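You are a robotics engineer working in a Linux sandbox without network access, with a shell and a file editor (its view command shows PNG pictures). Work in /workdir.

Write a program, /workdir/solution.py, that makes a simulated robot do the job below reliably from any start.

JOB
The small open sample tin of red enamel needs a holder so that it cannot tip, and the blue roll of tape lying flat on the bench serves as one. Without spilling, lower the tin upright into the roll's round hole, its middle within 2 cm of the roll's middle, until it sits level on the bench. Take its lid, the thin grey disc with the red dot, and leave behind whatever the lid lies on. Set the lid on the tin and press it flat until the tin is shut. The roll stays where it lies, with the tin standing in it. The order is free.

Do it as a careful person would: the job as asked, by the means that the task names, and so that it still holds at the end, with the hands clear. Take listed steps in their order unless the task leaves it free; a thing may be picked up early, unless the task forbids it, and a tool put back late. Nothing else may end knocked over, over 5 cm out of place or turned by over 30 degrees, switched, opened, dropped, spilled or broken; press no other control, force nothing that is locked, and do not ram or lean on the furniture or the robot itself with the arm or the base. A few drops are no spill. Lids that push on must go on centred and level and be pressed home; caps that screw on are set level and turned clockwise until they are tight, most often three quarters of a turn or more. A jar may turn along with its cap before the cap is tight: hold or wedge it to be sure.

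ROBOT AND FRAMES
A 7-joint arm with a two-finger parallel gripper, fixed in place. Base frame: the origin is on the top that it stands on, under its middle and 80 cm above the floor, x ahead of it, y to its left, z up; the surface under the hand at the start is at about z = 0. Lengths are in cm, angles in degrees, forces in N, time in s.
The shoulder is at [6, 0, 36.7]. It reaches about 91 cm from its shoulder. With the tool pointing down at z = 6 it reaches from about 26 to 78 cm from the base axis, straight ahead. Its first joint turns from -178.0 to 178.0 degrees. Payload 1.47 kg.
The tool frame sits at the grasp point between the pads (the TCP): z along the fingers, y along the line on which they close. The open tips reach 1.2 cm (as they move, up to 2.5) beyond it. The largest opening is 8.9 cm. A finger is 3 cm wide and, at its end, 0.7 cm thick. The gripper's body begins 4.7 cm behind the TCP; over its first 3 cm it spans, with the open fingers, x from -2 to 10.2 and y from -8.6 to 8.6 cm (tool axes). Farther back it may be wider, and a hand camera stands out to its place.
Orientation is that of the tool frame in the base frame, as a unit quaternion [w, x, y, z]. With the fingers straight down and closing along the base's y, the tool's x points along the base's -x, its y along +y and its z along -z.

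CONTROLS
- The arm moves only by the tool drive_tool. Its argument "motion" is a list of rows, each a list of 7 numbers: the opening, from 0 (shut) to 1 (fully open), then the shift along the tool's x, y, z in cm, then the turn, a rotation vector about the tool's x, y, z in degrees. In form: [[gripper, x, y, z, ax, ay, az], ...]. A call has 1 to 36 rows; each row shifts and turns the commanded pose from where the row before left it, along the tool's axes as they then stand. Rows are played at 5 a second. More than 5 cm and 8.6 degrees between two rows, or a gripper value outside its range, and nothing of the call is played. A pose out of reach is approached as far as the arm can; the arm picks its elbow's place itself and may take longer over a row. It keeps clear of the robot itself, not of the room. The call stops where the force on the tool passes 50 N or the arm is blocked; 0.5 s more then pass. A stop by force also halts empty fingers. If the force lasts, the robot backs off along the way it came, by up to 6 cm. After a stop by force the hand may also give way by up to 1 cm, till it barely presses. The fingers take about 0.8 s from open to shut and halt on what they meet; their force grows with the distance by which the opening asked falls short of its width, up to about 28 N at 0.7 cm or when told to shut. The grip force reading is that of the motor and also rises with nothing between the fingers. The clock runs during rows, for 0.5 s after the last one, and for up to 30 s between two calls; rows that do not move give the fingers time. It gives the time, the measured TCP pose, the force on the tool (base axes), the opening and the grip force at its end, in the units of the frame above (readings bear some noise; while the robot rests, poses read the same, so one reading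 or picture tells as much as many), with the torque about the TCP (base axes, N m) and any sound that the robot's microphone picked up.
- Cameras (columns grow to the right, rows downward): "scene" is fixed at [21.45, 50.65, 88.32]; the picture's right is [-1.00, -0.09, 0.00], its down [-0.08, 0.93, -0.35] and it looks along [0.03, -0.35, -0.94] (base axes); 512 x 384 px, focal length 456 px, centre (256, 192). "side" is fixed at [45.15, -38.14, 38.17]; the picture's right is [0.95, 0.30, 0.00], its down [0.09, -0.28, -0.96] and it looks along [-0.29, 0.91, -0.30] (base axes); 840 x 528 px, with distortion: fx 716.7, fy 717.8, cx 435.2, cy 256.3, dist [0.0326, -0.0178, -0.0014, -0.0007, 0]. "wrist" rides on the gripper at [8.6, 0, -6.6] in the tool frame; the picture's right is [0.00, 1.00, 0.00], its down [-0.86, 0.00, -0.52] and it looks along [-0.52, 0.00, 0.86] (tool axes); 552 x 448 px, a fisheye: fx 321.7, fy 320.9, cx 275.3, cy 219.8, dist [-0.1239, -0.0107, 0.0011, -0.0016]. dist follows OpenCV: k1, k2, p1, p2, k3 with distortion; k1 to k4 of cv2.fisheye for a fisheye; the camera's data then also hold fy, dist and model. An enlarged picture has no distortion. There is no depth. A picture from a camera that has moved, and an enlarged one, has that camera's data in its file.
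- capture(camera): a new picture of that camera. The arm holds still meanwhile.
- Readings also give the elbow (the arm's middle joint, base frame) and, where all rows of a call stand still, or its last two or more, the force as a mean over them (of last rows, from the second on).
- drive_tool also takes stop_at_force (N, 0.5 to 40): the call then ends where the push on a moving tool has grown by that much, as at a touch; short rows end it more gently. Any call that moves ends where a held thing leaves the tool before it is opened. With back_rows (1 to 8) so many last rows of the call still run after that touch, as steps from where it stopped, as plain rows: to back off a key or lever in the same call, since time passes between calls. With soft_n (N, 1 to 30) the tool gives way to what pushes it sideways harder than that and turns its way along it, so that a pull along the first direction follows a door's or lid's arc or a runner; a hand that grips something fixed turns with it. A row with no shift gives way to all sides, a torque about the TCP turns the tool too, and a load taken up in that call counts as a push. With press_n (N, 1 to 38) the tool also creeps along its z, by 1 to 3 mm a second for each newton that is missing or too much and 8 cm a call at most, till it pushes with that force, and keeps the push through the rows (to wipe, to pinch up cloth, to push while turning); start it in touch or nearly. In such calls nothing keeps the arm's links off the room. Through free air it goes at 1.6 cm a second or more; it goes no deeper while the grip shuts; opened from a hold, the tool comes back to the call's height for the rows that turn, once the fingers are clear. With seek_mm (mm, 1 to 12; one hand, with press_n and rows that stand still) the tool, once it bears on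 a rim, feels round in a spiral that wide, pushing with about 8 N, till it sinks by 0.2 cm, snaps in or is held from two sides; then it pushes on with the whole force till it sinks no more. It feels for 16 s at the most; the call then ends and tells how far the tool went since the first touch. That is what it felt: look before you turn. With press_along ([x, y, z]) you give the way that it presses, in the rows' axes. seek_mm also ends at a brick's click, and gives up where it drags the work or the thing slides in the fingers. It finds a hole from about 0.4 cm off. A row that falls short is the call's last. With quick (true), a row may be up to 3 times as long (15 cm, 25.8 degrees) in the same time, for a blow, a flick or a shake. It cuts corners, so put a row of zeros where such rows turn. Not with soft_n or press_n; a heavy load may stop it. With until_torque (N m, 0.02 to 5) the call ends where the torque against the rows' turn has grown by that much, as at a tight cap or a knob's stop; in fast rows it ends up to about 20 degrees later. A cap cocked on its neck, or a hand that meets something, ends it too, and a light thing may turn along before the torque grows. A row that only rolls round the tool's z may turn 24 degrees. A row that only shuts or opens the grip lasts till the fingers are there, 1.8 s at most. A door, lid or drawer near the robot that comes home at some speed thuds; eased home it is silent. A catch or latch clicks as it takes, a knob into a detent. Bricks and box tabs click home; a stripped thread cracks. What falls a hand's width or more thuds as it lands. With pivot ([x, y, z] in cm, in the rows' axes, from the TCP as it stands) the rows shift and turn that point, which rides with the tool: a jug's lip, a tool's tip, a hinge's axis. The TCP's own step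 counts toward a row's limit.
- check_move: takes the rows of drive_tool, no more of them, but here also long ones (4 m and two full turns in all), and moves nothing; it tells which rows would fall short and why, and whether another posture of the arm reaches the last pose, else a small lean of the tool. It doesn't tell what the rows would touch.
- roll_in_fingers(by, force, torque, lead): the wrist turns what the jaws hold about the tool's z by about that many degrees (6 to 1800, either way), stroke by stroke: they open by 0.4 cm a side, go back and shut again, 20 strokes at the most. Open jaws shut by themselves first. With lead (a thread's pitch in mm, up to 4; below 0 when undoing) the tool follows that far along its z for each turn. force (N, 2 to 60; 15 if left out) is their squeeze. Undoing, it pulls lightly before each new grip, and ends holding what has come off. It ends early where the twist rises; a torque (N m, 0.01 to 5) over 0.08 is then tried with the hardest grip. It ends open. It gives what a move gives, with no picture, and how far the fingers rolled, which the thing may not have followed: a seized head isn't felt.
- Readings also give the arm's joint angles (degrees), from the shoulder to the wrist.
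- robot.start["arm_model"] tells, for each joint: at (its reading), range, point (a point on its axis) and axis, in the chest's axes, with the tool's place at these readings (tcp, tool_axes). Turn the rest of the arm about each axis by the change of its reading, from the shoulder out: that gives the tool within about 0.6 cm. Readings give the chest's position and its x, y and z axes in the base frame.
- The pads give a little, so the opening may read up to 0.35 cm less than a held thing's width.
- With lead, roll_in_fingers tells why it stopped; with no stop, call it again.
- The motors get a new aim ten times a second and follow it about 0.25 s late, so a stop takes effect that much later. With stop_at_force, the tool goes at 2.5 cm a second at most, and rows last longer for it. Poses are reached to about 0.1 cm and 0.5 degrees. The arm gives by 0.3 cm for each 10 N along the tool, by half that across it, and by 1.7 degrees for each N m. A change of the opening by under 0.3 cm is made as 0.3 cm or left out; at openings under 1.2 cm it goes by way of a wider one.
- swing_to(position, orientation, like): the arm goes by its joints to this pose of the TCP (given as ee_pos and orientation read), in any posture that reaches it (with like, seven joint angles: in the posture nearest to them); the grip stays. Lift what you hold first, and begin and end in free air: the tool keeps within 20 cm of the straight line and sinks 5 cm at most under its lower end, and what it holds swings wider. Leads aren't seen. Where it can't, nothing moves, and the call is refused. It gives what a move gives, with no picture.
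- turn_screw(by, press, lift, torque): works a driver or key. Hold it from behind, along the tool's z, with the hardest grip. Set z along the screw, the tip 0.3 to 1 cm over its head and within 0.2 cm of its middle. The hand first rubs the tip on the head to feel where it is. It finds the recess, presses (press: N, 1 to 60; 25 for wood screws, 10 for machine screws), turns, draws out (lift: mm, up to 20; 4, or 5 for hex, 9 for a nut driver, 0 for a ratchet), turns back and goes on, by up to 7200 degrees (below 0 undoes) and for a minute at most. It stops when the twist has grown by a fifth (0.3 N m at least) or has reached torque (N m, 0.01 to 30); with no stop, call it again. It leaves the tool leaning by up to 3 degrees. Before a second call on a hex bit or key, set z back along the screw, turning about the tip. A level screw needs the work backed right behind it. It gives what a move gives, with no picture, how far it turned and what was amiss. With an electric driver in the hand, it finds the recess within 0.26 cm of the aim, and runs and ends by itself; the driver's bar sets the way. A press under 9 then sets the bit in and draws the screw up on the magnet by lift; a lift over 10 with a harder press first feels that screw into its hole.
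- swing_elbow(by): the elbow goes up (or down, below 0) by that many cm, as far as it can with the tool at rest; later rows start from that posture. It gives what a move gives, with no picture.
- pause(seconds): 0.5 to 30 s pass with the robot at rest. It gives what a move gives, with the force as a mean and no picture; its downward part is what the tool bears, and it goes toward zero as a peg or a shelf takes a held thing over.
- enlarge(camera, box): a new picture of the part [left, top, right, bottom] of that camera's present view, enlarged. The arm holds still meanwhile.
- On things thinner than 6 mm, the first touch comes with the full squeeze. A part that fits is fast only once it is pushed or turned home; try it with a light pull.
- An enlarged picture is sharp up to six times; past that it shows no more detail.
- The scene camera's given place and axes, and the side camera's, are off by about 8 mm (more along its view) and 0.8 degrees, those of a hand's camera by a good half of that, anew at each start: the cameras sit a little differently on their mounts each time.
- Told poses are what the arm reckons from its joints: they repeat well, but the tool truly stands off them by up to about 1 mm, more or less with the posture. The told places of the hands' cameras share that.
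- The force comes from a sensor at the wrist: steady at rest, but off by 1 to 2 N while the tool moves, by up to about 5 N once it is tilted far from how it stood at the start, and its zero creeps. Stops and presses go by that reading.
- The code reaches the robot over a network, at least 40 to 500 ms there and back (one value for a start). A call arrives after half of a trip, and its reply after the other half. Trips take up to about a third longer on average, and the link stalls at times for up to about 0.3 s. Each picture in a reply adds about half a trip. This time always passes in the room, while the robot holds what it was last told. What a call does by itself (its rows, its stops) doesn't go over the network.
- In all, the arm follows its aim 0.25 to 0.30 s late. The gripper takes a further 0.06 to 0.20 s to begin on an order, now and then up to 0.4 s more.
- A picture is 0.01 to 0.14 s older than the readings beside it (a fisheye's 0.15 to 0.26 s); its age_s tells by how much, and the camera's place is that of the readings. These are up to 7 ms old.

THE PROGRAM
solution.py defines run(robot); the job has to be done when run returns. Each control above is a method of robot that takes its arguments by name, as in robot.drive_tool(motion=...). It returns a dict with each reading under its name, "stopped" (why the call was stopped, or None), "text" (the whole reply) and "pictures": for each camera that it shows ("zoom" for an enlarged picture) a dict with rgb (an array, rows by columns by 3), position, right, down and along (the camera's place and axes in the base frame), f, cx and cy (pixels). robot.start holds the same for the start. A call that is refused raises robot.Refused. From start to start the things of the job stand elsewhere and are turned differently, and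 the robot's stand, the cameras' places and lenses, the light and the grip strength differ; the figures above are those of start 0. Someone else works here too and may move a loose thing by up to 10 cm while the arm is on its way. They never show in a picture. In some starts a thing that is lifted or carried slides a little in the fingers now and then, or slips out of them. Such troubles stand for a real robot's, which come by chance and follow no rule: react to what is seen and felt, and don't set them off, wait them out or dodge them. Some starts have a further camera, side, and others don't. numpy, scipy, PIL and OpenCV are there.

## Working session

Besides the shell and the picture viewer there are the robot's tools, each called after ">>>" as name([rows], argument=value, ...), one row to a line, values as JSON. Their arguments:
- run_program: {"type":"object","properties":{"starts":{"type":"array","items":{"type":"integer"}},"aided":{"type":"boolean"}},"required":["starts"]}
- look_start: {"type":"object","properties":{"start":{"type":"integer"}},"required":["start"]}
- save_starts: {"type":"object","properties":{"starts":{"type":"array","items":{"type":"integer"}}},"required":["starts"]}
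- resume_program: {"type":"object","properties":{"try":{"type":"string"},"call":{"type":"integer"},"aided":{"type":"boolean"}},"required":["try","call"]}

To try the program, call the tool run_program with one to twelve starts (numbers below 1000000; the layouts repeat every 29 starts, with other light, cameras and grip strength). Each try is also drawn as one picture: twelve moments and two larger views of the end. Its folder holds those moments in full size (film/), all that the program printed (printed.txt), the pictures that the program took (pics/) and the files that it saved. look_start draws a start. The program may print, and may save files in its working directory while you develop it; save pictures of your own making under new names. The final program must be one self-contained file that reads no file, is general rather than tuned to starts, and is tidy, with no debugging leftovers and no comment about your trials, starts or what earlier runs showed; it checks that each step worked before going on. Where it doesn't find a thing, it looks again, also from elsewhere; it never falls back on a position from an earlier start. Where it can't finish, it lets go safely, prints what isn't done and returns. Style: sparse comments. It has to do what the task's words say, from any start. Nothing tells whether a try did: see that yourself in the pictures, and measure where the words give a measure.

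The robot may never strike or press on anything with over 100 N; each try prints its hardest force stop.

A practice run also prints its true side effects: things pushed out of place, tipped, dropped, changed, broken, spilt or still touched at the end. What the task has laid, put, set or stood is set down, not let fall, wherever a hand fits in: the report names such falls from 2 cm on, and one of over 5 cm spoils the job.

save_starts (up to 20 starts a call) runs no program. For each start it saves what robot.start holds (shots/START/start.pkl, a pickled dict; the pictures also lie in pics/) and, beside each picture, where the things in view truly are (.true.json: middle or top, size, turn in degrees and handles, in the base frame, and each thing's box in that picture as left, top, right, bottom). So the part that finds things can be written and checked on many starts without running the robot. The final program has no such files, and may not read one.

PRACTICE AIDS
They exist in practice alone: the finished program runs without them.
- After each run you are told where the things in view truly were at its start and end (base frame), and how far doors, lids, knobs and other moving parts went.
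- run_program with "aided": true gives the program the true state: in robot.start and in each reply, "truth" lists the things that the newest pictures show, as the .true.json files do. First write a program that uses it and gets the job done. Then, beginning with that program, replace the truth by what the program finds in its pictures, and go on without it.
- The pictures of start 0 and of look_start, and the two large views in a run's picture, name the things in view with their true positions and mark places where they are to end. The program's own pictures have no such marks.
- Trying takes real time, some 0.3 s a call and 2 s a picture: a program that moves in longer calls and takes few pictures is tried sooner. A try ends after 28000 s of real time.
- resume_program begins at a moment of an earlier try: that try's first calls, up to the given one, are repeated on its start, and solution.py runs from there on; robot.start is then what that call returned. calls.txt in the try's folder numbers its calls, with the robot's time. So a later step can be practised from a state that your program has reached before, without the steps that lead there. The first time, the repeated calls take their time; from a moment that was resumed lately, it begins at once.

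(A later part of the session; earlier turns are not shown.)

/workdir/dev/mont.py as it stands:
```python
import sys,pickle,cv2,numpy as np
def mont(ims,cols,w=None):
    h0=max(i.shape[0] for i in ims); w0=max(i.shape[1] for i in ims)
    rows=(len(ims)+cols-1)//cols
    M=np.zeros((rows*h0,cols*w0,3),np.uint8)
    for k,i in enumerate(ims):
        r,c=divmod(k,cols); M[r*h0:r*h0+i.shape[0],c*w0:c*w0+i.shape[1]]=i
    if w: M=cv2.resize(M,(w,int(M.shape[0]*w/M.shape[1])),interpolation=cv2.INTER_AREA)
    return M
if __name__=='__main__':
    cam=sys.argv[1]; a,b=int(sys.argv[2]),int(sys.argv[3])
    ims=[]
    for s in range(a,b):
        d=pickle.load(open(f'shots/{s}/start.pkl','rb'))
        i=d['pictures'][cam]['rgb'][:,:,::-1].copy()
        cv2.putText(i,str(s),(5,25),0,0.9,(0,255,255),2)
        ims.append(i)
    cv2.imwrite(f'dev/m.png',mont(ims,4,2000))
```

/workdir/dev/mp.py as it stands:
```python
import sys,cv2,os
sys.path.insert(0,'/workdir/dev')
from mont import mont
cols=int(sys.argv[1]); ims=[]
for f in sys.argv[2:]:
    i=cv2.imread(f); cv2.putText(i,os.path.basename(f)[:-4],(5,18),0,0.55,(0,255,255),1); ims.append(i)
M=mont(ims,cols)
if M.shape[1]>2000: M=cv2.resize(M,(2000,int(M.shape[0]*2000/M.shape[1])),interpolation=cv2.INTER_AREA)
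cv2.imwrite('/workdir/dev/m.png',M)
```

```bash
cd /workdir && cat runs/006_start0/printed.txt; sed -n 1,120p runs/006_start7/trace.txt | cut -c1-260
```

```text
16 calib roll 6 [42.533 35.815  2.591] [-0.072  0.189  0.41  -0.194  0.319  0.718] 0.013
23 lid [22.614 48.164  6.596] [22.597 48.193  6.563] [22.597 48.156  6.521] 0.416 0.667
29 in hand [ 0.021 -0.082  1.436] [ 0.012 -0.005 -1.   ]
37 tin [38.653 17.78   6.811] (array([38.648, 17.79 ,  6.811]), 38)
38 in hand [-0.024 -0.094  1.38 ] [ 0.014 -0.003 -1.   ]
40 seat True [-0.068 -0.015  0.049]
44 seated [-0.001 -0.026  0.805] 1.094
   # 51 shove<press_lid<shut_tin 81.9  {'heard': 'snap'}
53 press [-6.66 -5.35 35.68] ['', '', '', 'snap', '', '']
67 shut dot [38.541 17.658  7.471] 1.186
73 in hand [ 0.082 -0.085 -1.971] [ 0.021 -0.002 -1.   ]
74 weight 2.63
75 in hand [ 0.09  -0.087 -1.952] [ 0.024 -0.    -1.   ]
77 roll [42.534 35.819  2.591] (array([42.513, 35.829,  2.591]), 91)
78 in hand [ 0.058 -0.085 -1.959] [ 0.025 -0.001 -1.   ]
81 lowered True [ 0.029  0.001 -0.001]
89 end [42.55  35.801  7.609] 0.251 [42.514 35.783  2.591]
Done: the tin is shut and stands in the roll.
1 move<unfold 1.9 [43.37, 21.46, 34.02] F [0.4, 0.2, 0.0] [-0.03, 0.06, 0.0] w 8.88 0.1 [26.4, -7.7, 3.4, 123.2, 0.3, 64.6, -150.4]  
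      TRUE small enamel tin ([64.2, -24.0, 3.6], 0)
2 unfold<_run_code 5.8 [42.43, 20.88, 34.03] F [0.2, 0.0, -0.1] [-0.01, 0.03, 0.0] w 8.88 0.0 [26.1, -9.9, 3.5, 125.4, 0.6, 64.5, -0.5]  
3 move<travel<study<calibrate 10.4 [59.54, -21.36, 20.0] F [0.2, 0.4, 0.0] [-0.06, 0.04, 0.01] w 8.88 0.1 [-3.2, 30.1, -21.6, 100.0, 13.6, 52.6, -9.0]  
      TRUE lid ([83.0, -25.0, 6.4], 0)
      TRUE masking tape ([81.6, -14.2, 1.3], 0)
      TRUE kitchen timer ([83.0, -25.0, 1.7], 0)
4 move<travel<study<calibrate 11.8 [59.57, -21.38, 17.82] F [0.3, -0.1, 0.0] [0.01, 0.04, 0.0] w 8.88 0.1 [-3.7, 32.1, -20.9, 100.8, 14.5, 49.9, -9.6]  
5 capture<study<calibrate capture {'camera': 'wrist'}
6 enlarge<measure<study<calibrate enlarge {'camera': 'wrist', 'box': [202, 29, 355, 183]}
7 move<calibrate 16.9 [64.86, -21.7, 15.05] F [0.0, 0.0, -0.2] [-0.01, 0.0, 0.01] w 8.88 0.1 [4.2, 47.5, -32.9, 85.1, 29.0, 56.2, 70.5]  
8 enlarge<calibrate enlarge {'camera': 'wrist', 'box': [172, 66, 375, 270]}
9 move<calibrate 21.5 [62.4, -22.9, 15.1] F [0.1, 0.0, -0.3] [-0.01, 0.01, 0.0] w 8.88 0.1 [-6.8, 40.1, -18.9, 92.2, 15.7, 50.3, -9.4]  
10 enlarge<calibrate enlarge {'camera': 'wrist', 'box': [171, 66, 375, 270]}
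11 move<calibrate 26.1 [63.35, -25.38, 15.07] F [0.3, 0.1, 0.2] [-0.02, 0.05, 0.01] w 8.88 0.1 [-22.5, 41.9, -1.7, 86.6, 1.2, 51.5, -87.6]  
12 enlarge<calibrate enlarge {'camera': 'wrist', 'box': [172, 65, 377, 270]}
13 move<calibrate 30.8 [64.25, -23.6, 17.12] F [0.9, 0.0, -0.3] [-0.04, 0.1, -0.02] w 8.88 0.1 [-6.5, 31.0, -13.2, 114.9, 31.9, 7.7, -24.8]  
14 enlarge<calibrate enlarge {'camera': 'wrist', 'box': [193, 185, 355, 347]}
15 move<calibrate 33.8 [64.24, -23.63, 26.14] F [0.0, -0.1, 0.0] [0.01, 0.0, 0.0] w 8.88 0.0 [-3.8, 36.7, -25.6, 79.9, 16.4, 66.8, -9.1]  
16 enlarge<calibrate enlarge {'camera': 'wrist', 'box': [212, 83, 337, 208]}
   >> calib tin 6 [ 64.14  -23.927   6.649] [ 0.454 -0.13   0.119 -0.156 -0.456  0.339] 0.01
17 rest<jaws<take_lid<shut_tin 35.5 [64.24, -23.63, 26.14] F [0.1, 0.1, -0.1] [-0.01, 0.01, 0.0] w 8.88 0.1 [-3.8, 36.7, -25.6, 80.0, 16.4, 66.8, -9.2]  
18 move<travel<study<take_lid<shut_tin 38.3 [78.38, -22.82, 20.04] F [0.4, 0.2, -0.2] [-0.04, 0.06, 0.0] w 8.88 0.0 [-8.9, 62.2, -19.4, 48.1, 19.9, 59.3, -7.3]  
19 move<travel<study<take_lid<shut_tin 39.7 [78.43, -22.84, 17.6] F [0.3, 0.4, 0.3] [-0.06, 0.04, -0.01] w 8.88 0.0 [-9.0, 63.8, -18.9, 49.1, 20.1, 56.6, -7.6]  
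20 capture<study<take_lid<shut_tin capture {'camera': 'wrist'}
21 enlarge<measure<study<take_lid<shut_tin enlarge {'camera': 'wrist', 'box': [209, 75, 355, 222]}
22 move<travel<take_lid<shut_tin 42.9 [82.86, -25.02, 10.56] F [0.8, 0.1, -0.4] [-0.04, 0.06, -0.02] w 8.88 0.1 [-9.7, 71.5, -14.8, 54.7, 24.9, 24.9, -12.5]  
23 enlarge<measure<take_lid<shut_tin enlarge {'camera': 'wrist', 'box': [205, 241, 326, 362]}
   >> lid [ 82.967 -24.952   6.536] [ 82.989 -24.963   6.488] [ 82.946 -24.946   6.334] 0.172 0.552
24 rest<jaws<take_lid<shut_tin 44.7 [82.86, -25.01, 10.56] F [0.7, 0.2, -0.3] [-0.05, 0.07, -0.02] w 8.28 0.0 [-9.7, 71.5, -14.8, 54.7, 24.9, 24.9, -12.5]  
25 move<settle<take_lid<shut_tin 46.3 [82.85, -24.96, 9.32] F [0.9, 0.0, -0.3] [-0.03, 0.09, -0.01] w 8.28 0.1 [-9.9, 73.2, -14.5, 53.8, 24.8, 24.2, -12.5]  
26 move<settle<take_lid<shut_tin 47.8 [82.84, -24.96, 9.32] F [0.6, 0.1, -0.3] [-0.05, 0.05, -0.01] w 8.28 0.0 [-9.9, 73.2, -14.5, 53.8, 24.8, 24.2, -12.5]  
27 move<take_lid<shut_tin 49.8 [82.86, -24.93, 7.97] F [1.0, -0.1, -0.4] [-0.02, 0.09, -0.01] w 8.28 0.1 [-10.2, 75.2, -14.3, 52.2, 24.8, 23.7, -12.3]  
28 rest<jaws<take_lid<shut_tin 51.1 [82.86, -24.92, 7.99] F [0.8, -0.2, -0.3] [-0.01, 0.07, 0.0] w 7.47 0.1 [-10.2, 75.2, -14.3, 52.2, 24.8, 23.7, -12.3]  
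29 rest<jaws<take_lid<shut_tin 53.3 [82.87, -24.92, 8.01] F [1.0, 0.1, -0.2] [-0.05, 0.1, -0.02] w 7.09 18.4 [-10.1, 75.1, -14.3, 52.2, 24.8, 23.7, -12.3]  
30 enlarge<measure<in_hand<take_lid<shut_tin enlarge {'camera': 'wrist', 'box': [188, 236, 345, 392]}
   >> in hand [-0.641 -0.013  1.4  ] [ 0.524  0.007 -0.851]
31 move<take_lid<shut_tin 55.3 [82.88, -24.92, 8.77] F [0.7, 0.1, -0.4] [-0.04, 0.07, -0.02] w 7.09 18.7 [-10.0, 74.1, -14.4, 53.0, 24.7, 24.0, -12.3]  
      TRUE lid ([83.0, -25.0, 7.1], 0)
32 move<take_lid<shut_tin 57.8 [82.89, -24.94, 11.3] F [0.8, -0.1, -0.4] [-0.02, 0.08, 0.0] w 7.09 18.0 [-9.6, 70.5, -14.7, 55.5, 24.4, 25.2, -12.3]  
      TRUE lid ([83.0, -25.0, 9.7], 0)
33 move<rise<travel<seat_lid<shut_tin 59.2 [82.87, -24.92, 12.78] F [1.0, 0.0, -0.4] [-0.03, 0.11, -0.02] w 7.09 18.7 [-8.2, 68.8, -17.0, 56.4, 27.2, 26.5, -13.6]  
      TRUE lid ([83.0, -25.0, 11.2], 0)
34 move<travel<seat_lid<shut_tin 63.0 [59.42, -22.05, 12.8] F [1.0, 0.2, -0.4] [-0.05, 0.11, -0.03] w 6.96 16.6 [-23.7, 30.8, 7.6, 126.7, 35.8, -10.3, -33.1]  
      TRUE lid ([59.5, -22.1, 11.1], 2)
35 capture<seat_lid<shut_tin capture {'camera': 'wrist'}
36 enlarge<measure<seat_lid<shut_tin enlarge {'camera': 'wrist', 'box': [181, 110, 350, 279]}
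37 move<seat_lid<shut_tin 66.4 [64.1, -23.92, 11.29] F [0.9, -0.2, -0.6] [-0.02, 0.08, 0.0] w 6.96 16.8 [-18.4, 38.8, 1.1, 114.7, 34.8, -5.4, -31.1]  
      TRUE lid ([64.1, -24.0, 9.6], 2)
38 enlarge<measure<seat_lid<shut_tin enlarge {'camera': 'wrist', 'box': [176, 203, 357, 384]}
   >> tin [ 64.204 -23.888   6.649] None
39 move<rise<travel<seat_lid<shut_tin 68.2 [64.14, -23.89, 12.78] F [0.9, 0.4, -0.6] [-0.08, 0.08, -0.04] w 6.96 16.7 [-16.4, 36.6, -1.2, 115.3, 34.7, -3.4, -30.2]  
      TRUE lid ([64.2, -23.9, 11.0], 2)
40 move<travel<seat_lid<shut_tin 69.8 [59.47, -21.94, 12.82] F [0.6, 0.2, -0.5] [-0.05, 0.05, -0.02] w 6.96 16.6 [-23.4, 30.8, 7.3, 126.7, 35.3, -10.2, -32.4]  
      TRUE lid ([59.5, -22.0, 11.1], 2)
41 capture<seat_lid<shut_tin capture {'camera': 'wrist'}
42 enlarge<measure<seat_lid<shut_tin enlarge {'camera': 'wrist', 'box': [185, 109, 353, 277]}
43 move<seat_lid<shut_tin 73.2 [64.09, -23.9, 11.27] F [0.8, -0.1, -0.2] [-0.01, 0.1, -0.01] w 6.96 16.2 [-18.6, 38.8, 1.2, 114.8, 34.1, -5.4, -30.6]  
      TRUE lid ([64.1, -24.0, 9.5], 2)
44 enlarge<measure<seat_lid<shut_tin enlarge {'camera': 'wrist', 'box': [177, 203, 357, 383]}
   >> tin [ 64.21  -23.896   6.649] None
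45 move<rise<travel<seat_lid<shut_tin 75.0 [64.07, -23.91, 12.79] F [0.8, 0.1, -0.5] [-0.04, 0.08, -0.02] w 6.96 17.0 [-16.7, 36.5, -1.0, 115.5, 34.1, -3.5, -29.8]  
      TRUE lid ([64.1, -24.0, 11.1], 2)
46 move<travel<seat_lid<shut_tin 77.4 [59.53, -21.97, 12.79] F [1.2, -0.2, -0.4] [0.0, 0.14, -0.01] w 6.96 16.4 [-23.4, 30.9, 7.2, 126.7, 34.4, -10.2, -31.7]  
      TRUE lid ([59.6, -22.1, 11.1], 2)
47 capture<seat_lid<shut_tin capture {'camera': 'wrist'}
      TRUE lid ([59.5, -22.0, 11.0], 2)
48 enlarge<measure<seat_lid<shut_tin enlarge {'camera': 'wrist', 'box': [186, 112, 355, 281]}
49 move<seat_lid<shut_tin 80.8 [64.07, -23.86, 11.28] F [0.9, 0.1, -0.5] [-0.04, 0.08, -0.01] w 6.96 16.9 [-18.5, 38.7, 1.2, 114.9, 33.4, -5.5, -29.8]  
      TRUE lid ([64.1, -23.9, 9.6], 2)
50 enlarge<measure<seat_lid<shut_tin enlarge {'camera': 'wrist', 'box': [177, 203, 357, 383]}
   >> tin [ 64.193 -23.875   6.649] None
51 move<rise<travel<seat_lid<shut_tin 82.6 [64.04, -23.84, 12.82] F [0.8, -0.1, -0.8] [-0.03, 0.05, -0.01] w 6.96 16.9 [-15.4, 36.6, -1.8, 114.9, 39.2, -3.0, -34.1]  
      TRUE lid ([64.1, -23.9, 11.1], 2)
52 move<travel<seat_lid<shut_tin 84.1 [59.51, -21.95, 12.87] F [1.1, 0.4, -0.2] [-0.07, 0.12, -0.05] w 6.96 16.7 [-23.2, 30.9, 7.9, 126.0, 40.1, -10.0, -36.9]  
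      TRUE lid ([59.5, -22.0, 11.1], 2)
53 capture<seat_lid<shut_tin capture {'camera': 'wrist'}
54 enlarge<measure<seat_lid<shut_tin enlarge {'camera': 'wrist', 'box': [185, 110, 353, 278]}
55 move<seat_lid<shut_tin 87.5 [64.1, -23.83, 11.26] F [0.8, -0.2, -0.3] [0.0, 0.09, 0.0] w 6.96 16.4 [-17.6, 38.9, 0.8, 114.2, 38.8, -5.1, -34.5]  
      TRUE lid ([64.1, -23.9, 9.5], 2)
56 enlarge<measure<seat_lid<shut_tin enlarge {'camera': 'wrist', 'box': [178, 203, 358, 383]}
      TRUE lid ([64.1, -23.9, 9.6], 2)
   >> tin [ 64.201 -23.883   6.649] None
57 move<rise<travel<seat_lid<shut_tin 89.3 [64.03, -23.82, 12.76] F [0.8, -0.2, -0.6] [0.0, 0.07, 0.0] w 6.96 16.3 [-15.6, 36.6, -1.6, 115.0, 38.6, -3.2, -33.6]  
      TRUE lid ([64.1, -23.9, 11.0], 2)
58 move<travel<seat_lid<shut_tin 91.7 [59.46, -21.91, 12.8] F [0.8, 0.0, -0.6] [-0.04, 0.07, -0.02] w 6.96 16.7 [-23.3, 30.9, 7.9, 126.2, 39.3, -10.2, -36.1]  
      TRUE lid ([59.5, -22.0, 10.8], 2)
59 capture<seat_lid<shut_tin capture {'camera': 'wrist'}
60 enlarge<measure<seat_lid<shut_tin enlarge {'camera': 'wrist', 'box': [186, 110, 355, 279]}
61 move<seat_lid<shut_tin 95.3 [64.03, -23.87, 11.29] F [1.0, -0.1, -0.4] [-0.01, 0.11, -0.01] w 6.96 16.4 [-17.9, 38.8, 1.0, 114.4, 38.0, -5.2, -33.9]  
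      TRUE lid ([64.1, -24.0, 9.3], 2)
62 enlarge<measure<seat_lid<shut_tin enlarge {'camera': 'wrist', 'box': [177, 202, 357, 383]}
   >> tin [ 64.182 -23.887   6.649] None
63 move<recover 99.5 [82.87, -24.92, 11.28] F [0.9, 0.2, -0.4] [-0.05, 0.09, -0.02] w 6.96 16.8 [-8.4, 70.8, -16.9, 55.3, 27.1, 25.7, -13.1]  
      TRUE lid ([82.9, -25.0, 9.3], 2)
64 move<recover 103.8 [82.84, -24.88, 8.38] F [0.7, 0.2, -0.2] [-0.07, 0.07, -0.03] w 6.96 16.6 [-9.0, 74.7, -16.2, 52.7, 27.0, 24.2, -12.9] stopped in row 18: the force on the tool changed by as much as was asked; the commanded pose now lies on the r 
      TRUE lid ([82.9, -24.9, 6.4], 1)
65 rest<jaws<let_go<recover 105.6 [82.84, -24.87, 8.37] F [0.6, 0.0, -0.2] [-0.02, 0.06, 0.0] w 8.88 0.1 [-9.0, 74.7, -16.2, 52.7, 27.0, 24.2, -12.9]  
      TRUE lid ([82.9, -24.9, 6.4], 0)
66 move<rise<recover 108.0 [82.76, -24.89, 12.9] F [1.0, 0.3, -0.3] [-0.07, 0.11, -0.03] w 8.88 0.0 [-8.2, 68.3, -16.9, 57.2, 26.4, 26.3, -12.9]  
67 rest<jaws<take_lid<shut_tin 109.2 [82.76, -24.88, 12.9] F [1.0, -0.1, -0.1] [-0.02, 0.13, -0.01] w 8.88 0.0 [-8.2, 68.3, -16.9, 57.2, 26.4, 26.3, -12.9]  
68 move<rise<travel<study<take_lid 110.8 [82.77, -24.92, 17.31] F [0.9, 0.1, -0.3] [-0.04, 0.09, -0.01] w 8.88 0.1 [-7.6, 63.4, -17.9, 58.9, 25.4, 29.6, -12.2]  
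69 move<travel<study<take_lid<shut_tin 113.2 [79.13, -23.76, 17.35] F [0.5, 0.3, 0.1] [-0.05, 0.08, -0.01] w 8.88 0.1 [-8.5, 63.7, -19.8, 51.2, 21.2, 51.8, -8.0]  
70 capture<study<take_lid<shut_tin capture {'camera': 'wrist'}
71 enlarge<measure<study<take_lid<shut_tin enlarge {'camera': 'wrist', 'box': [196, 103, 341, 248]}
72 move<travel<take_lid<shut_tin 116.4 [82.75, -24.93, 10.45] F [0.9, 0.1, -0.5] [-0.04, 0.08, -0.02] w 8.88 0.0 [-9.6, 73.3, -16.7, 50.1, 24.2, 31.1, -10.4]  
73 enlarge<measure<take_lid<shut_tin enlarge {'camera': 'wrist', 'box': [204, 236, 326, 358]}
   >> lid [ 82.865 -24.869   6.497] [ 82.903 -24.859   6.515] [ 82.853 -24.849   6.369] 0.849 0.577
74 rest<jaws<take_lid<shut_tin 118.2 [82.76, -24.92, 10.48] F [0.5, 0.0, -0.4] [-0.02, 0.04, 0.0] w 8.28 0.0 [-9.6, 73.3, -16.7, 50.1, 24.2, 31.1, -10.4]  
75 move<settle<take_lid<shut_tin 119.8 [82.74, -24.86, 9.25] F [0.9, 0.2, -0.4] [-0.04, 0.09, -0.02] w 8.28 0.0 [-9.8, 74.9, -16.4, 49.2, 24.2, 30.3, -10.3]  
76 move<take_lid<shut_tin 121.8 [82.75, -24.93, 7.99] F [0.5, 0.2, -0.1] [-0.05, 0.06, -0.01] w 8.28 0.1 [-10.2, 76.9, -16.2, 47.4, 24.1, 30.0, -10.1]  
77 rest<jaws<take_lid<shut_tin 123.2 [82.75, -24.93, 7.98] F [0.9, 0.4, 0.0] [-0.08, 0.12, -0.03] w 7.47 0.1 [-10.2, 76.9, -16.2, 47.4, 24.1, 29.9, -10.1]  
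78 rest<jaws<take_lid<shut_tin 125.0 [82.75, -24.93, 7.99] F [0.6, 0.1, 0.1] [-0.04, 0.09, -0.01] w 6.96 18.5 [-10.2, 76.9, -16.2, 47.4, 24.1, 29.9, -10.1]  
      TRUE lid ([82.9, -25.0, 6.4], 0)
79 enlarge<measure<in_hand<take_lid<shut_tin enlarge {'camera': 'wrist', 'box': [184, 233, 342, 391]}
   >> in hand [-0.59  -0.047  1.41 ] [ 0.48   0.001 -0.877]
80 move<take_lid<shut_tin 127.0 [82.73, -24.82, 8.77] F [1.0, -0.3, -0.2] [0.01, 0.13, 0.01] w 6.96 18.8 [-9.9, 75.5, -16.3, 48.7, 24.1, 30.1, -10.2]  
      TRUE lid ([82.9, -24.9, 7.2], 0)
81 move<take_lid<shut_tin 129.4 [82.73, -24.87, 11.29] F [0.9, 0.1, -0.5] [-0.04, 0.09, -0.02] w 6.96 18.8 [-9.5, 72.0, -16.6, 51.1, 23.8, 31.3, -10.2]  
      TRUE lid ([82.9, -24.9, 9.7], 0)
```

```bash
cd /workdir && P=runs/006_start7/pics; python3 dev/mp.py 3 $P/027_zoom.png $P/029_zoom.png $P/038_zoom.png $P/045_wrist.png $P/046_zoom.png $P/048_zoom.png
```

```text
(no output)
```

View /workdir/dev/m.png

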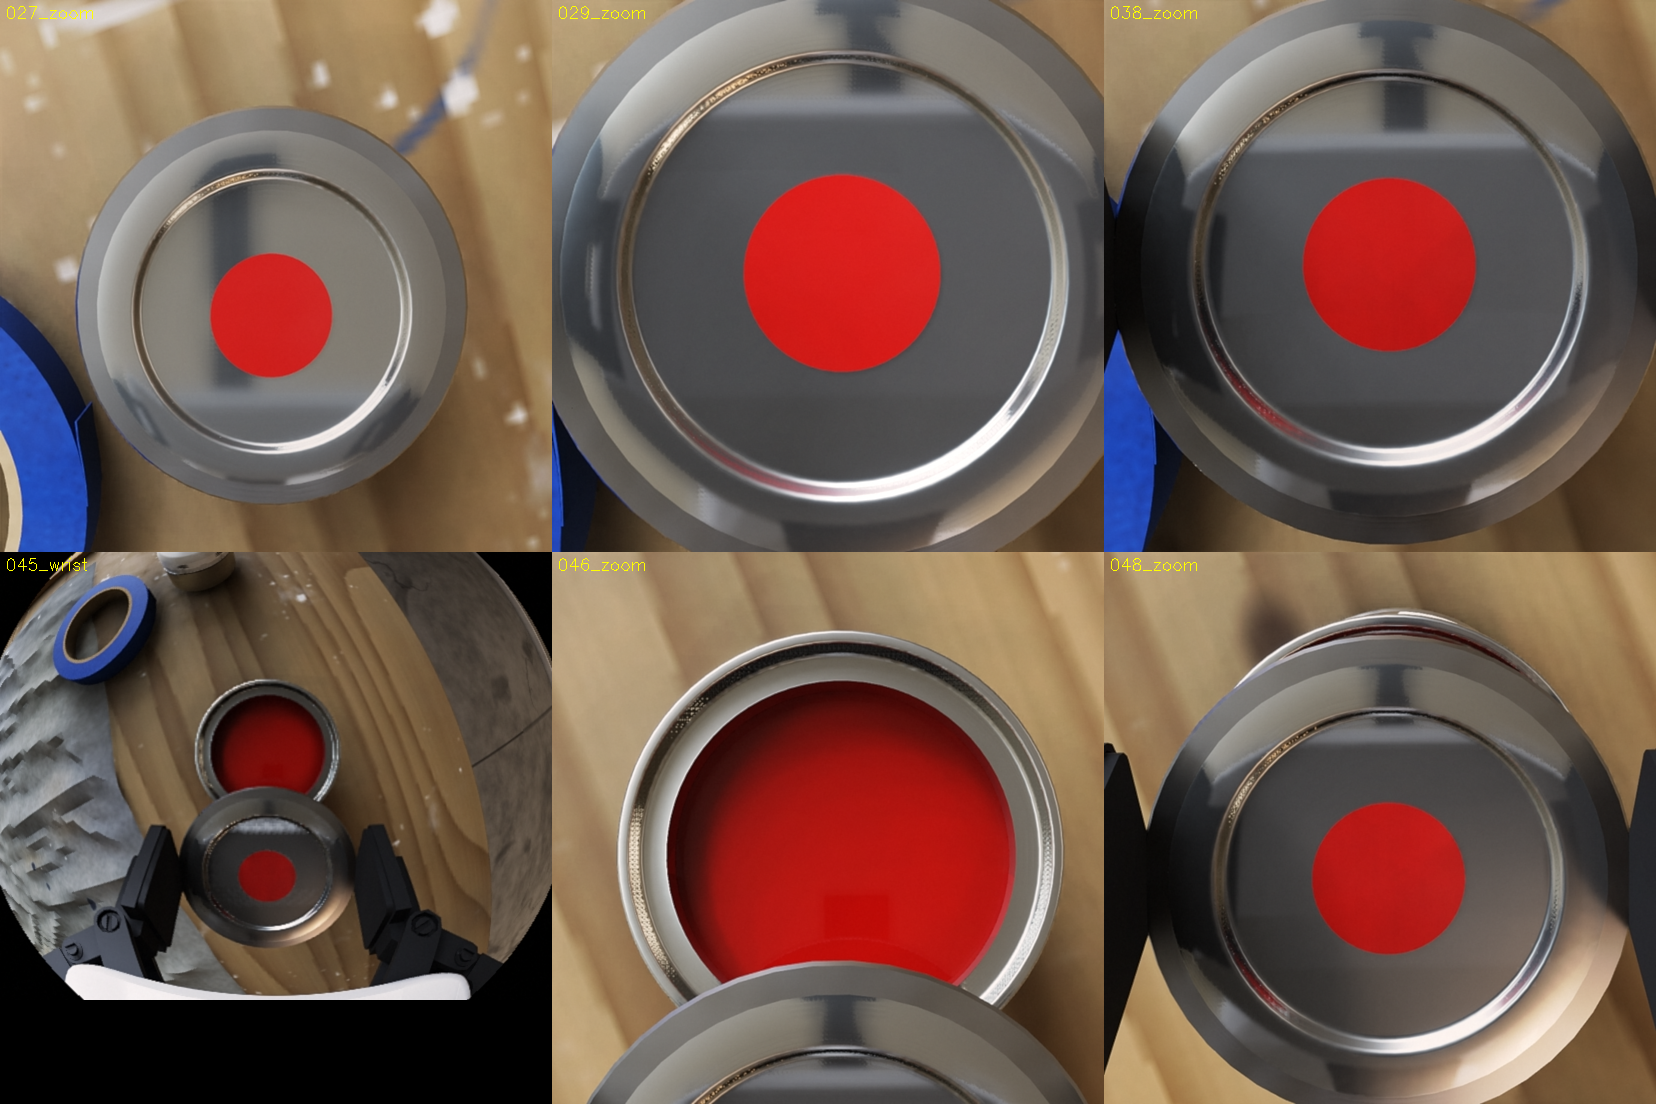

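```bash
cd /workdir && cat > dev/things.py <<'E'
import json,glob,numpy as np,collections
names=collections.Counter()
def seg(p,a,b):
    d=b-a; s=np.clip((p-a)@d/(d@d),0,1); return np.linalg.norm(a+s*d-p)
for s in range(29):
    T={}
    for f in glob.glob(f'shots/{s}/pics/*.true.json'):
        j=json.load(open(f)); j=j if isinstance(j,list) else j.get('things',j)
        for t in j: T[t['name']]=t
    if s==0: print({k:(v.get('centre'),v.get('size')) for k,v in T.items()})
    P={k:np.array(v['centre'][:2]) for k,v in T.items() if 'centre' in v}
    tin,lid,roll=P['small enamel tin'],P['lid'],P['masking tape']
    o=[(k[:10],round(seg(p,tin,roll),1),round(seg(p,tin,lid),1)) for k,p in P.items() if k not in('small enamel tin','lid') and min(seg(p,tin,roll),seg(p,tin,lid))<22]
    print(s,tin,lid,roll,o)
E
python3 dev/things.py
```

```text
{'small enamel tin': ([38.7, 17.7, 3.6], [7.2, 7.2, 7.1]), 'paint bench': ([28.3, -14.1, -40.0], [200.0, 110.0, 80.0]), 'lid': ([22.6, 48.1, 6.4], [7.1, 7.1, 0.4]), 'dial': ([22.6, 48.1, 4.8], None), 'kitchen timer': ([22.6, 48.1, 1.7], [6.2, 6.2, 3.4]), 'bare batten': ([-8.6, 47.9, 0.9], [30.0, 6.4, 1.8]), 'pencilled batten': ([-14.3, 55.0, 0.9], [28.0, 6.4, 1.8])}Traceback (most recent call last):
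  File "/workdir/dev/things.py", line 12, in <module>
    tin,lid,roll=P['small enamel tin'],P['lid'],P['masking tape']
                                                ~^^^^^^^^^^^^^^^^
KeyError: 'masking tape'
```

```bash
cd /workdir && ls shots/0 shots/0/pics; cat dev/lay.py | head -30; find . -name "*.true.json" | head
```

```text
shots/0:
pics
start.pkl

shots/0/pics:
000_scene.json
000_scene.png
000_scene.true.json
000_side.json
000_side.png
000_side.true.json
000_wrist.json
000_wrist.png
000_wrist.true.json
import pickle,cv2,numpy as np
def hit(p,u,v,z):
    d=p['right']*(u-p['cx'])/p['f']+p['down']*(v-p['cy'])/p['f']+p['along']
    return p['position']+d*(z-p['position'][2])/d[2]
for s in range(29):
    d=pickle.load(open(f'shots/{s}/start.pkl','rb'))
    p=d['pictures']['scene']; im=p['rgb'].astype(float)
    R,G,B=im[...,0],im[...,1],im[...,2]
    out=[]
    m=((B>1.6*R)&(B>1.4*G)&(B>70)).astype(np.uint8)
    n,l,st,c=cv2.connectedComponentsWithStats(m)
    k=1+np.argmax(st[1:,4]); q=hit(p,*c[k],2.0); out.append(('roll',q[:2].round(1),round(np.hypot(q[0]-6,q[1]),1)))
    m=((R>2*G)&(R>1.8*B)&(R>80)).astype(np.uint8)
    n,l,st,c=cv2.connectedComponentsWithStats(m)
    for k in 1+np.argsort(-st[1:,4])[:2]:
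        q=hit(p,*c[k],6.5); out.append((st[k,4],q[:2].round(1),round(np.hypot(q[0]-6,q[1]),1)))
    w=d['pictures']['wrist']
    print(s,' '.join(f'{a} {b} r={c}' for a,b,c in out),'| j',d['joint angles'],'| cam',(w['position']-d['ee_pos']).round(1),w['along'].round(2),w['f'], d['chest position'], d['gripper_width'])
./shots/3/pics/000_wrist.true.json
./shots/3/pics/000_side.true.json
./shots/3/pics/000_scene.true.json
./shots/39/pics/000_wrist.true.json
./shots/39/pics/000_side.true.json
./shots/39/pics/000_scene.true.json
./shots/23/pics/000_wrist.true.json
./shots/23/pics/000_side.true.json
./shots/23/pics/000_scene.true.json
./shots/33/pics/000_wrist.true.json
```

```bash
cd /workdir && cat > dev/things.py <<'E'
import json,glob,numpy as np,collections
def seg(p,a,b):
    d=b-a; s=np.clip((p-a)@d/(d@d),0,1); return np.linalg.norm(a+s*d-p)
for s in range(29):
    T={}
    for q in (s,s+29):
      for f in glob.glob(f'shots/{q}/pics/*.true.json'):
        j=json.load(open(f)); j=j if isinstance(j,list) else j.get('things',j)
        for t in j: T.setdefault(t['name'],t)
    P={k:np.array(v['centre'][:2]) for k,v in T.items() if 'centre' in v}
    if not all(k in P for k in('small enamel tin','lid','masking tape')): print(s,list(P)); continue
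    tin,lid,roll=P['small enamel tin'],P['lid'],P['masking tape']
    o=[(k[:14],float(round(seg(p,tin,roll),1)),float(round(seg(p,tin,lid),1))) for k,p in P.items() if k not in('small enamel tin','lid','dial','paint bench') and min(seg(p,tin,roll),seg(p,tin,lid))<25]
    print(s,tin,lid,roll,o)
E
python3 dev/things.py; cat runs/006_start0/trace.txt | grep -c . ; ls runs/006_start0
```

```text
0 [38.7 17.7] [22.6 48.1] [42.6 35.8] [('kitchen timer', 23.5, 0.0), ('masking tape', 0.0, 11.9)]
1 [31.8 30.7] [22.6 48.1] [50.7 34. ] [('masking tape', 0.0, 19.2), ('kitchen timer', 19.7, 0.0)]
2 [67.7 12.6] [22.6 48.1] [37.2 24.7] [('masking tape', 0.0, 9.4), ('kitchen timer', 27.6, 0.0)]
3 [62.9 13.3] [22.6 48.1] [43.5 22.4] [('kitchen timer', 33.1, 0.0), ('masking tape', 0.0, 5.8)]
4 [42.6 25.3] [22.6 48.1] [25.9 32.3] [('masking tape', 0.0, 7.9), ('kitchen timer', 16.1, 0.0)]
5 [47.4 32.2] [22.6 41. ] [31.9 24.3] [('masking tape', 0.0, 12.6), ('kitchen timer', 19.1, 0.0)]
6 [69.1 12.7] [22.6 48.1] [31.6 40.5] [('masking tape', 0.0, 0.6), ('kitchen timer', 11.8, 0.0)]
7 ['small enamel tin', 'paint bench', 'spray cup', 'dust sheet', 'primer can', 'water bottle cap', 'primer can lid']
8 [71.3 12.3] [22.6 48.1] [44.  24.9] [('kitchen timer', 31.6, 0.0), ('masking tape', 0.0, 6.0)]
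9 [44.2  4.9] [19.1 44.5] [24.3 54.2] [('kitchen timer', 8.5, 0.0), ('masking tape', 0.0, 11.0)]
10 [59.8 10.3] [26.2 44.5] [41.8 17.2] [('masking tape', 0.0, 8.0), ('kitchen timer', 31.4, 0.0)]
11 [51.7 19.6] [22.6 48.1] [38.1 33.2] [('masking tape', 0.0, 0.2)]
12 [72.4 14.3] [22.6 48.1] [32.6 24.1] [('masking tape', 0.0, 14.2), ('kitchen timer', 26.0, 0.0)]
13 [50.6 27.4] [22.6 48.1] [38.7 22.1] [('kitchen timer', 30.6, 0.0), ('masking tape', 0.0, 11.3)]
14 [56.1 24.7] [26.2 44.5] [30.3 23. ] [('masking tape', 0.0, 15.7), ('kitchen timer', 21.9, 0.0)]
15 [63.4 19.9] [22.6 48.1] [39.1 24.3] [('masking tape', 0.0, 10.2), ('kitchen timer', 29.0, 0.0)]
16 ['small enamel tin', 'paint bench', 'spray cup', 'dust sheet', 'masking tape']
17 [67.6 18.8] [26.2 44.5] [43.  19.9] [('kitchen timer', 29.8, 0.0), ('masking tape', 0.0, 12.0)]
18 [43.8 21. ] [22.6 48.1] [27.9 39.3] [('masking tape', 0.0, 1.2), ('kitchen timer', 10.3, 0.0)]
19 ['small enamel tin', 'paint bench', 'spray cup', 'water bottle cap', 'dust sheet', 'paint can key', 'stir stick']
20 ['small enamel tin', 'paint bench', 'masking tape', 'spray cup']
21 [29.3 28.5] [22.6 48.1] [38.3 43.4] [('kitchen timer', 15.9, 0.0), ('masking tape', 0.0, 13.3)]
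22 ['small enamel tin', 'paint bench', 'spray cup', 'dust sheet', 'water bottle cap', 'primer can', 'paint can key', 'stir stick']
23 [63.7 15.3] [22.6 48.1] [54.8 24.1] [('masking tape', 0.0, 1.3)]
24 ['small enamel tin', 'paint bench', 'spray cup']
25 [55.9 24.5] [26.2 44.5] [34.2 27.9] [('masking tape', 0.0, 9.3), ('kitchen timer', 18.4, 0.0)]
26 ['small enamel tin', 'paint bench', 'masking tape', 'spray cup']
27 ['small enamel tin', 'paint bench']
28 ['small enamel tin', 'paint bench', 'masking tape', 'spray cup']
138
calls.txt
film
film.png
log.pkl
pics
printed.txt
solution.py
trace.txt
```

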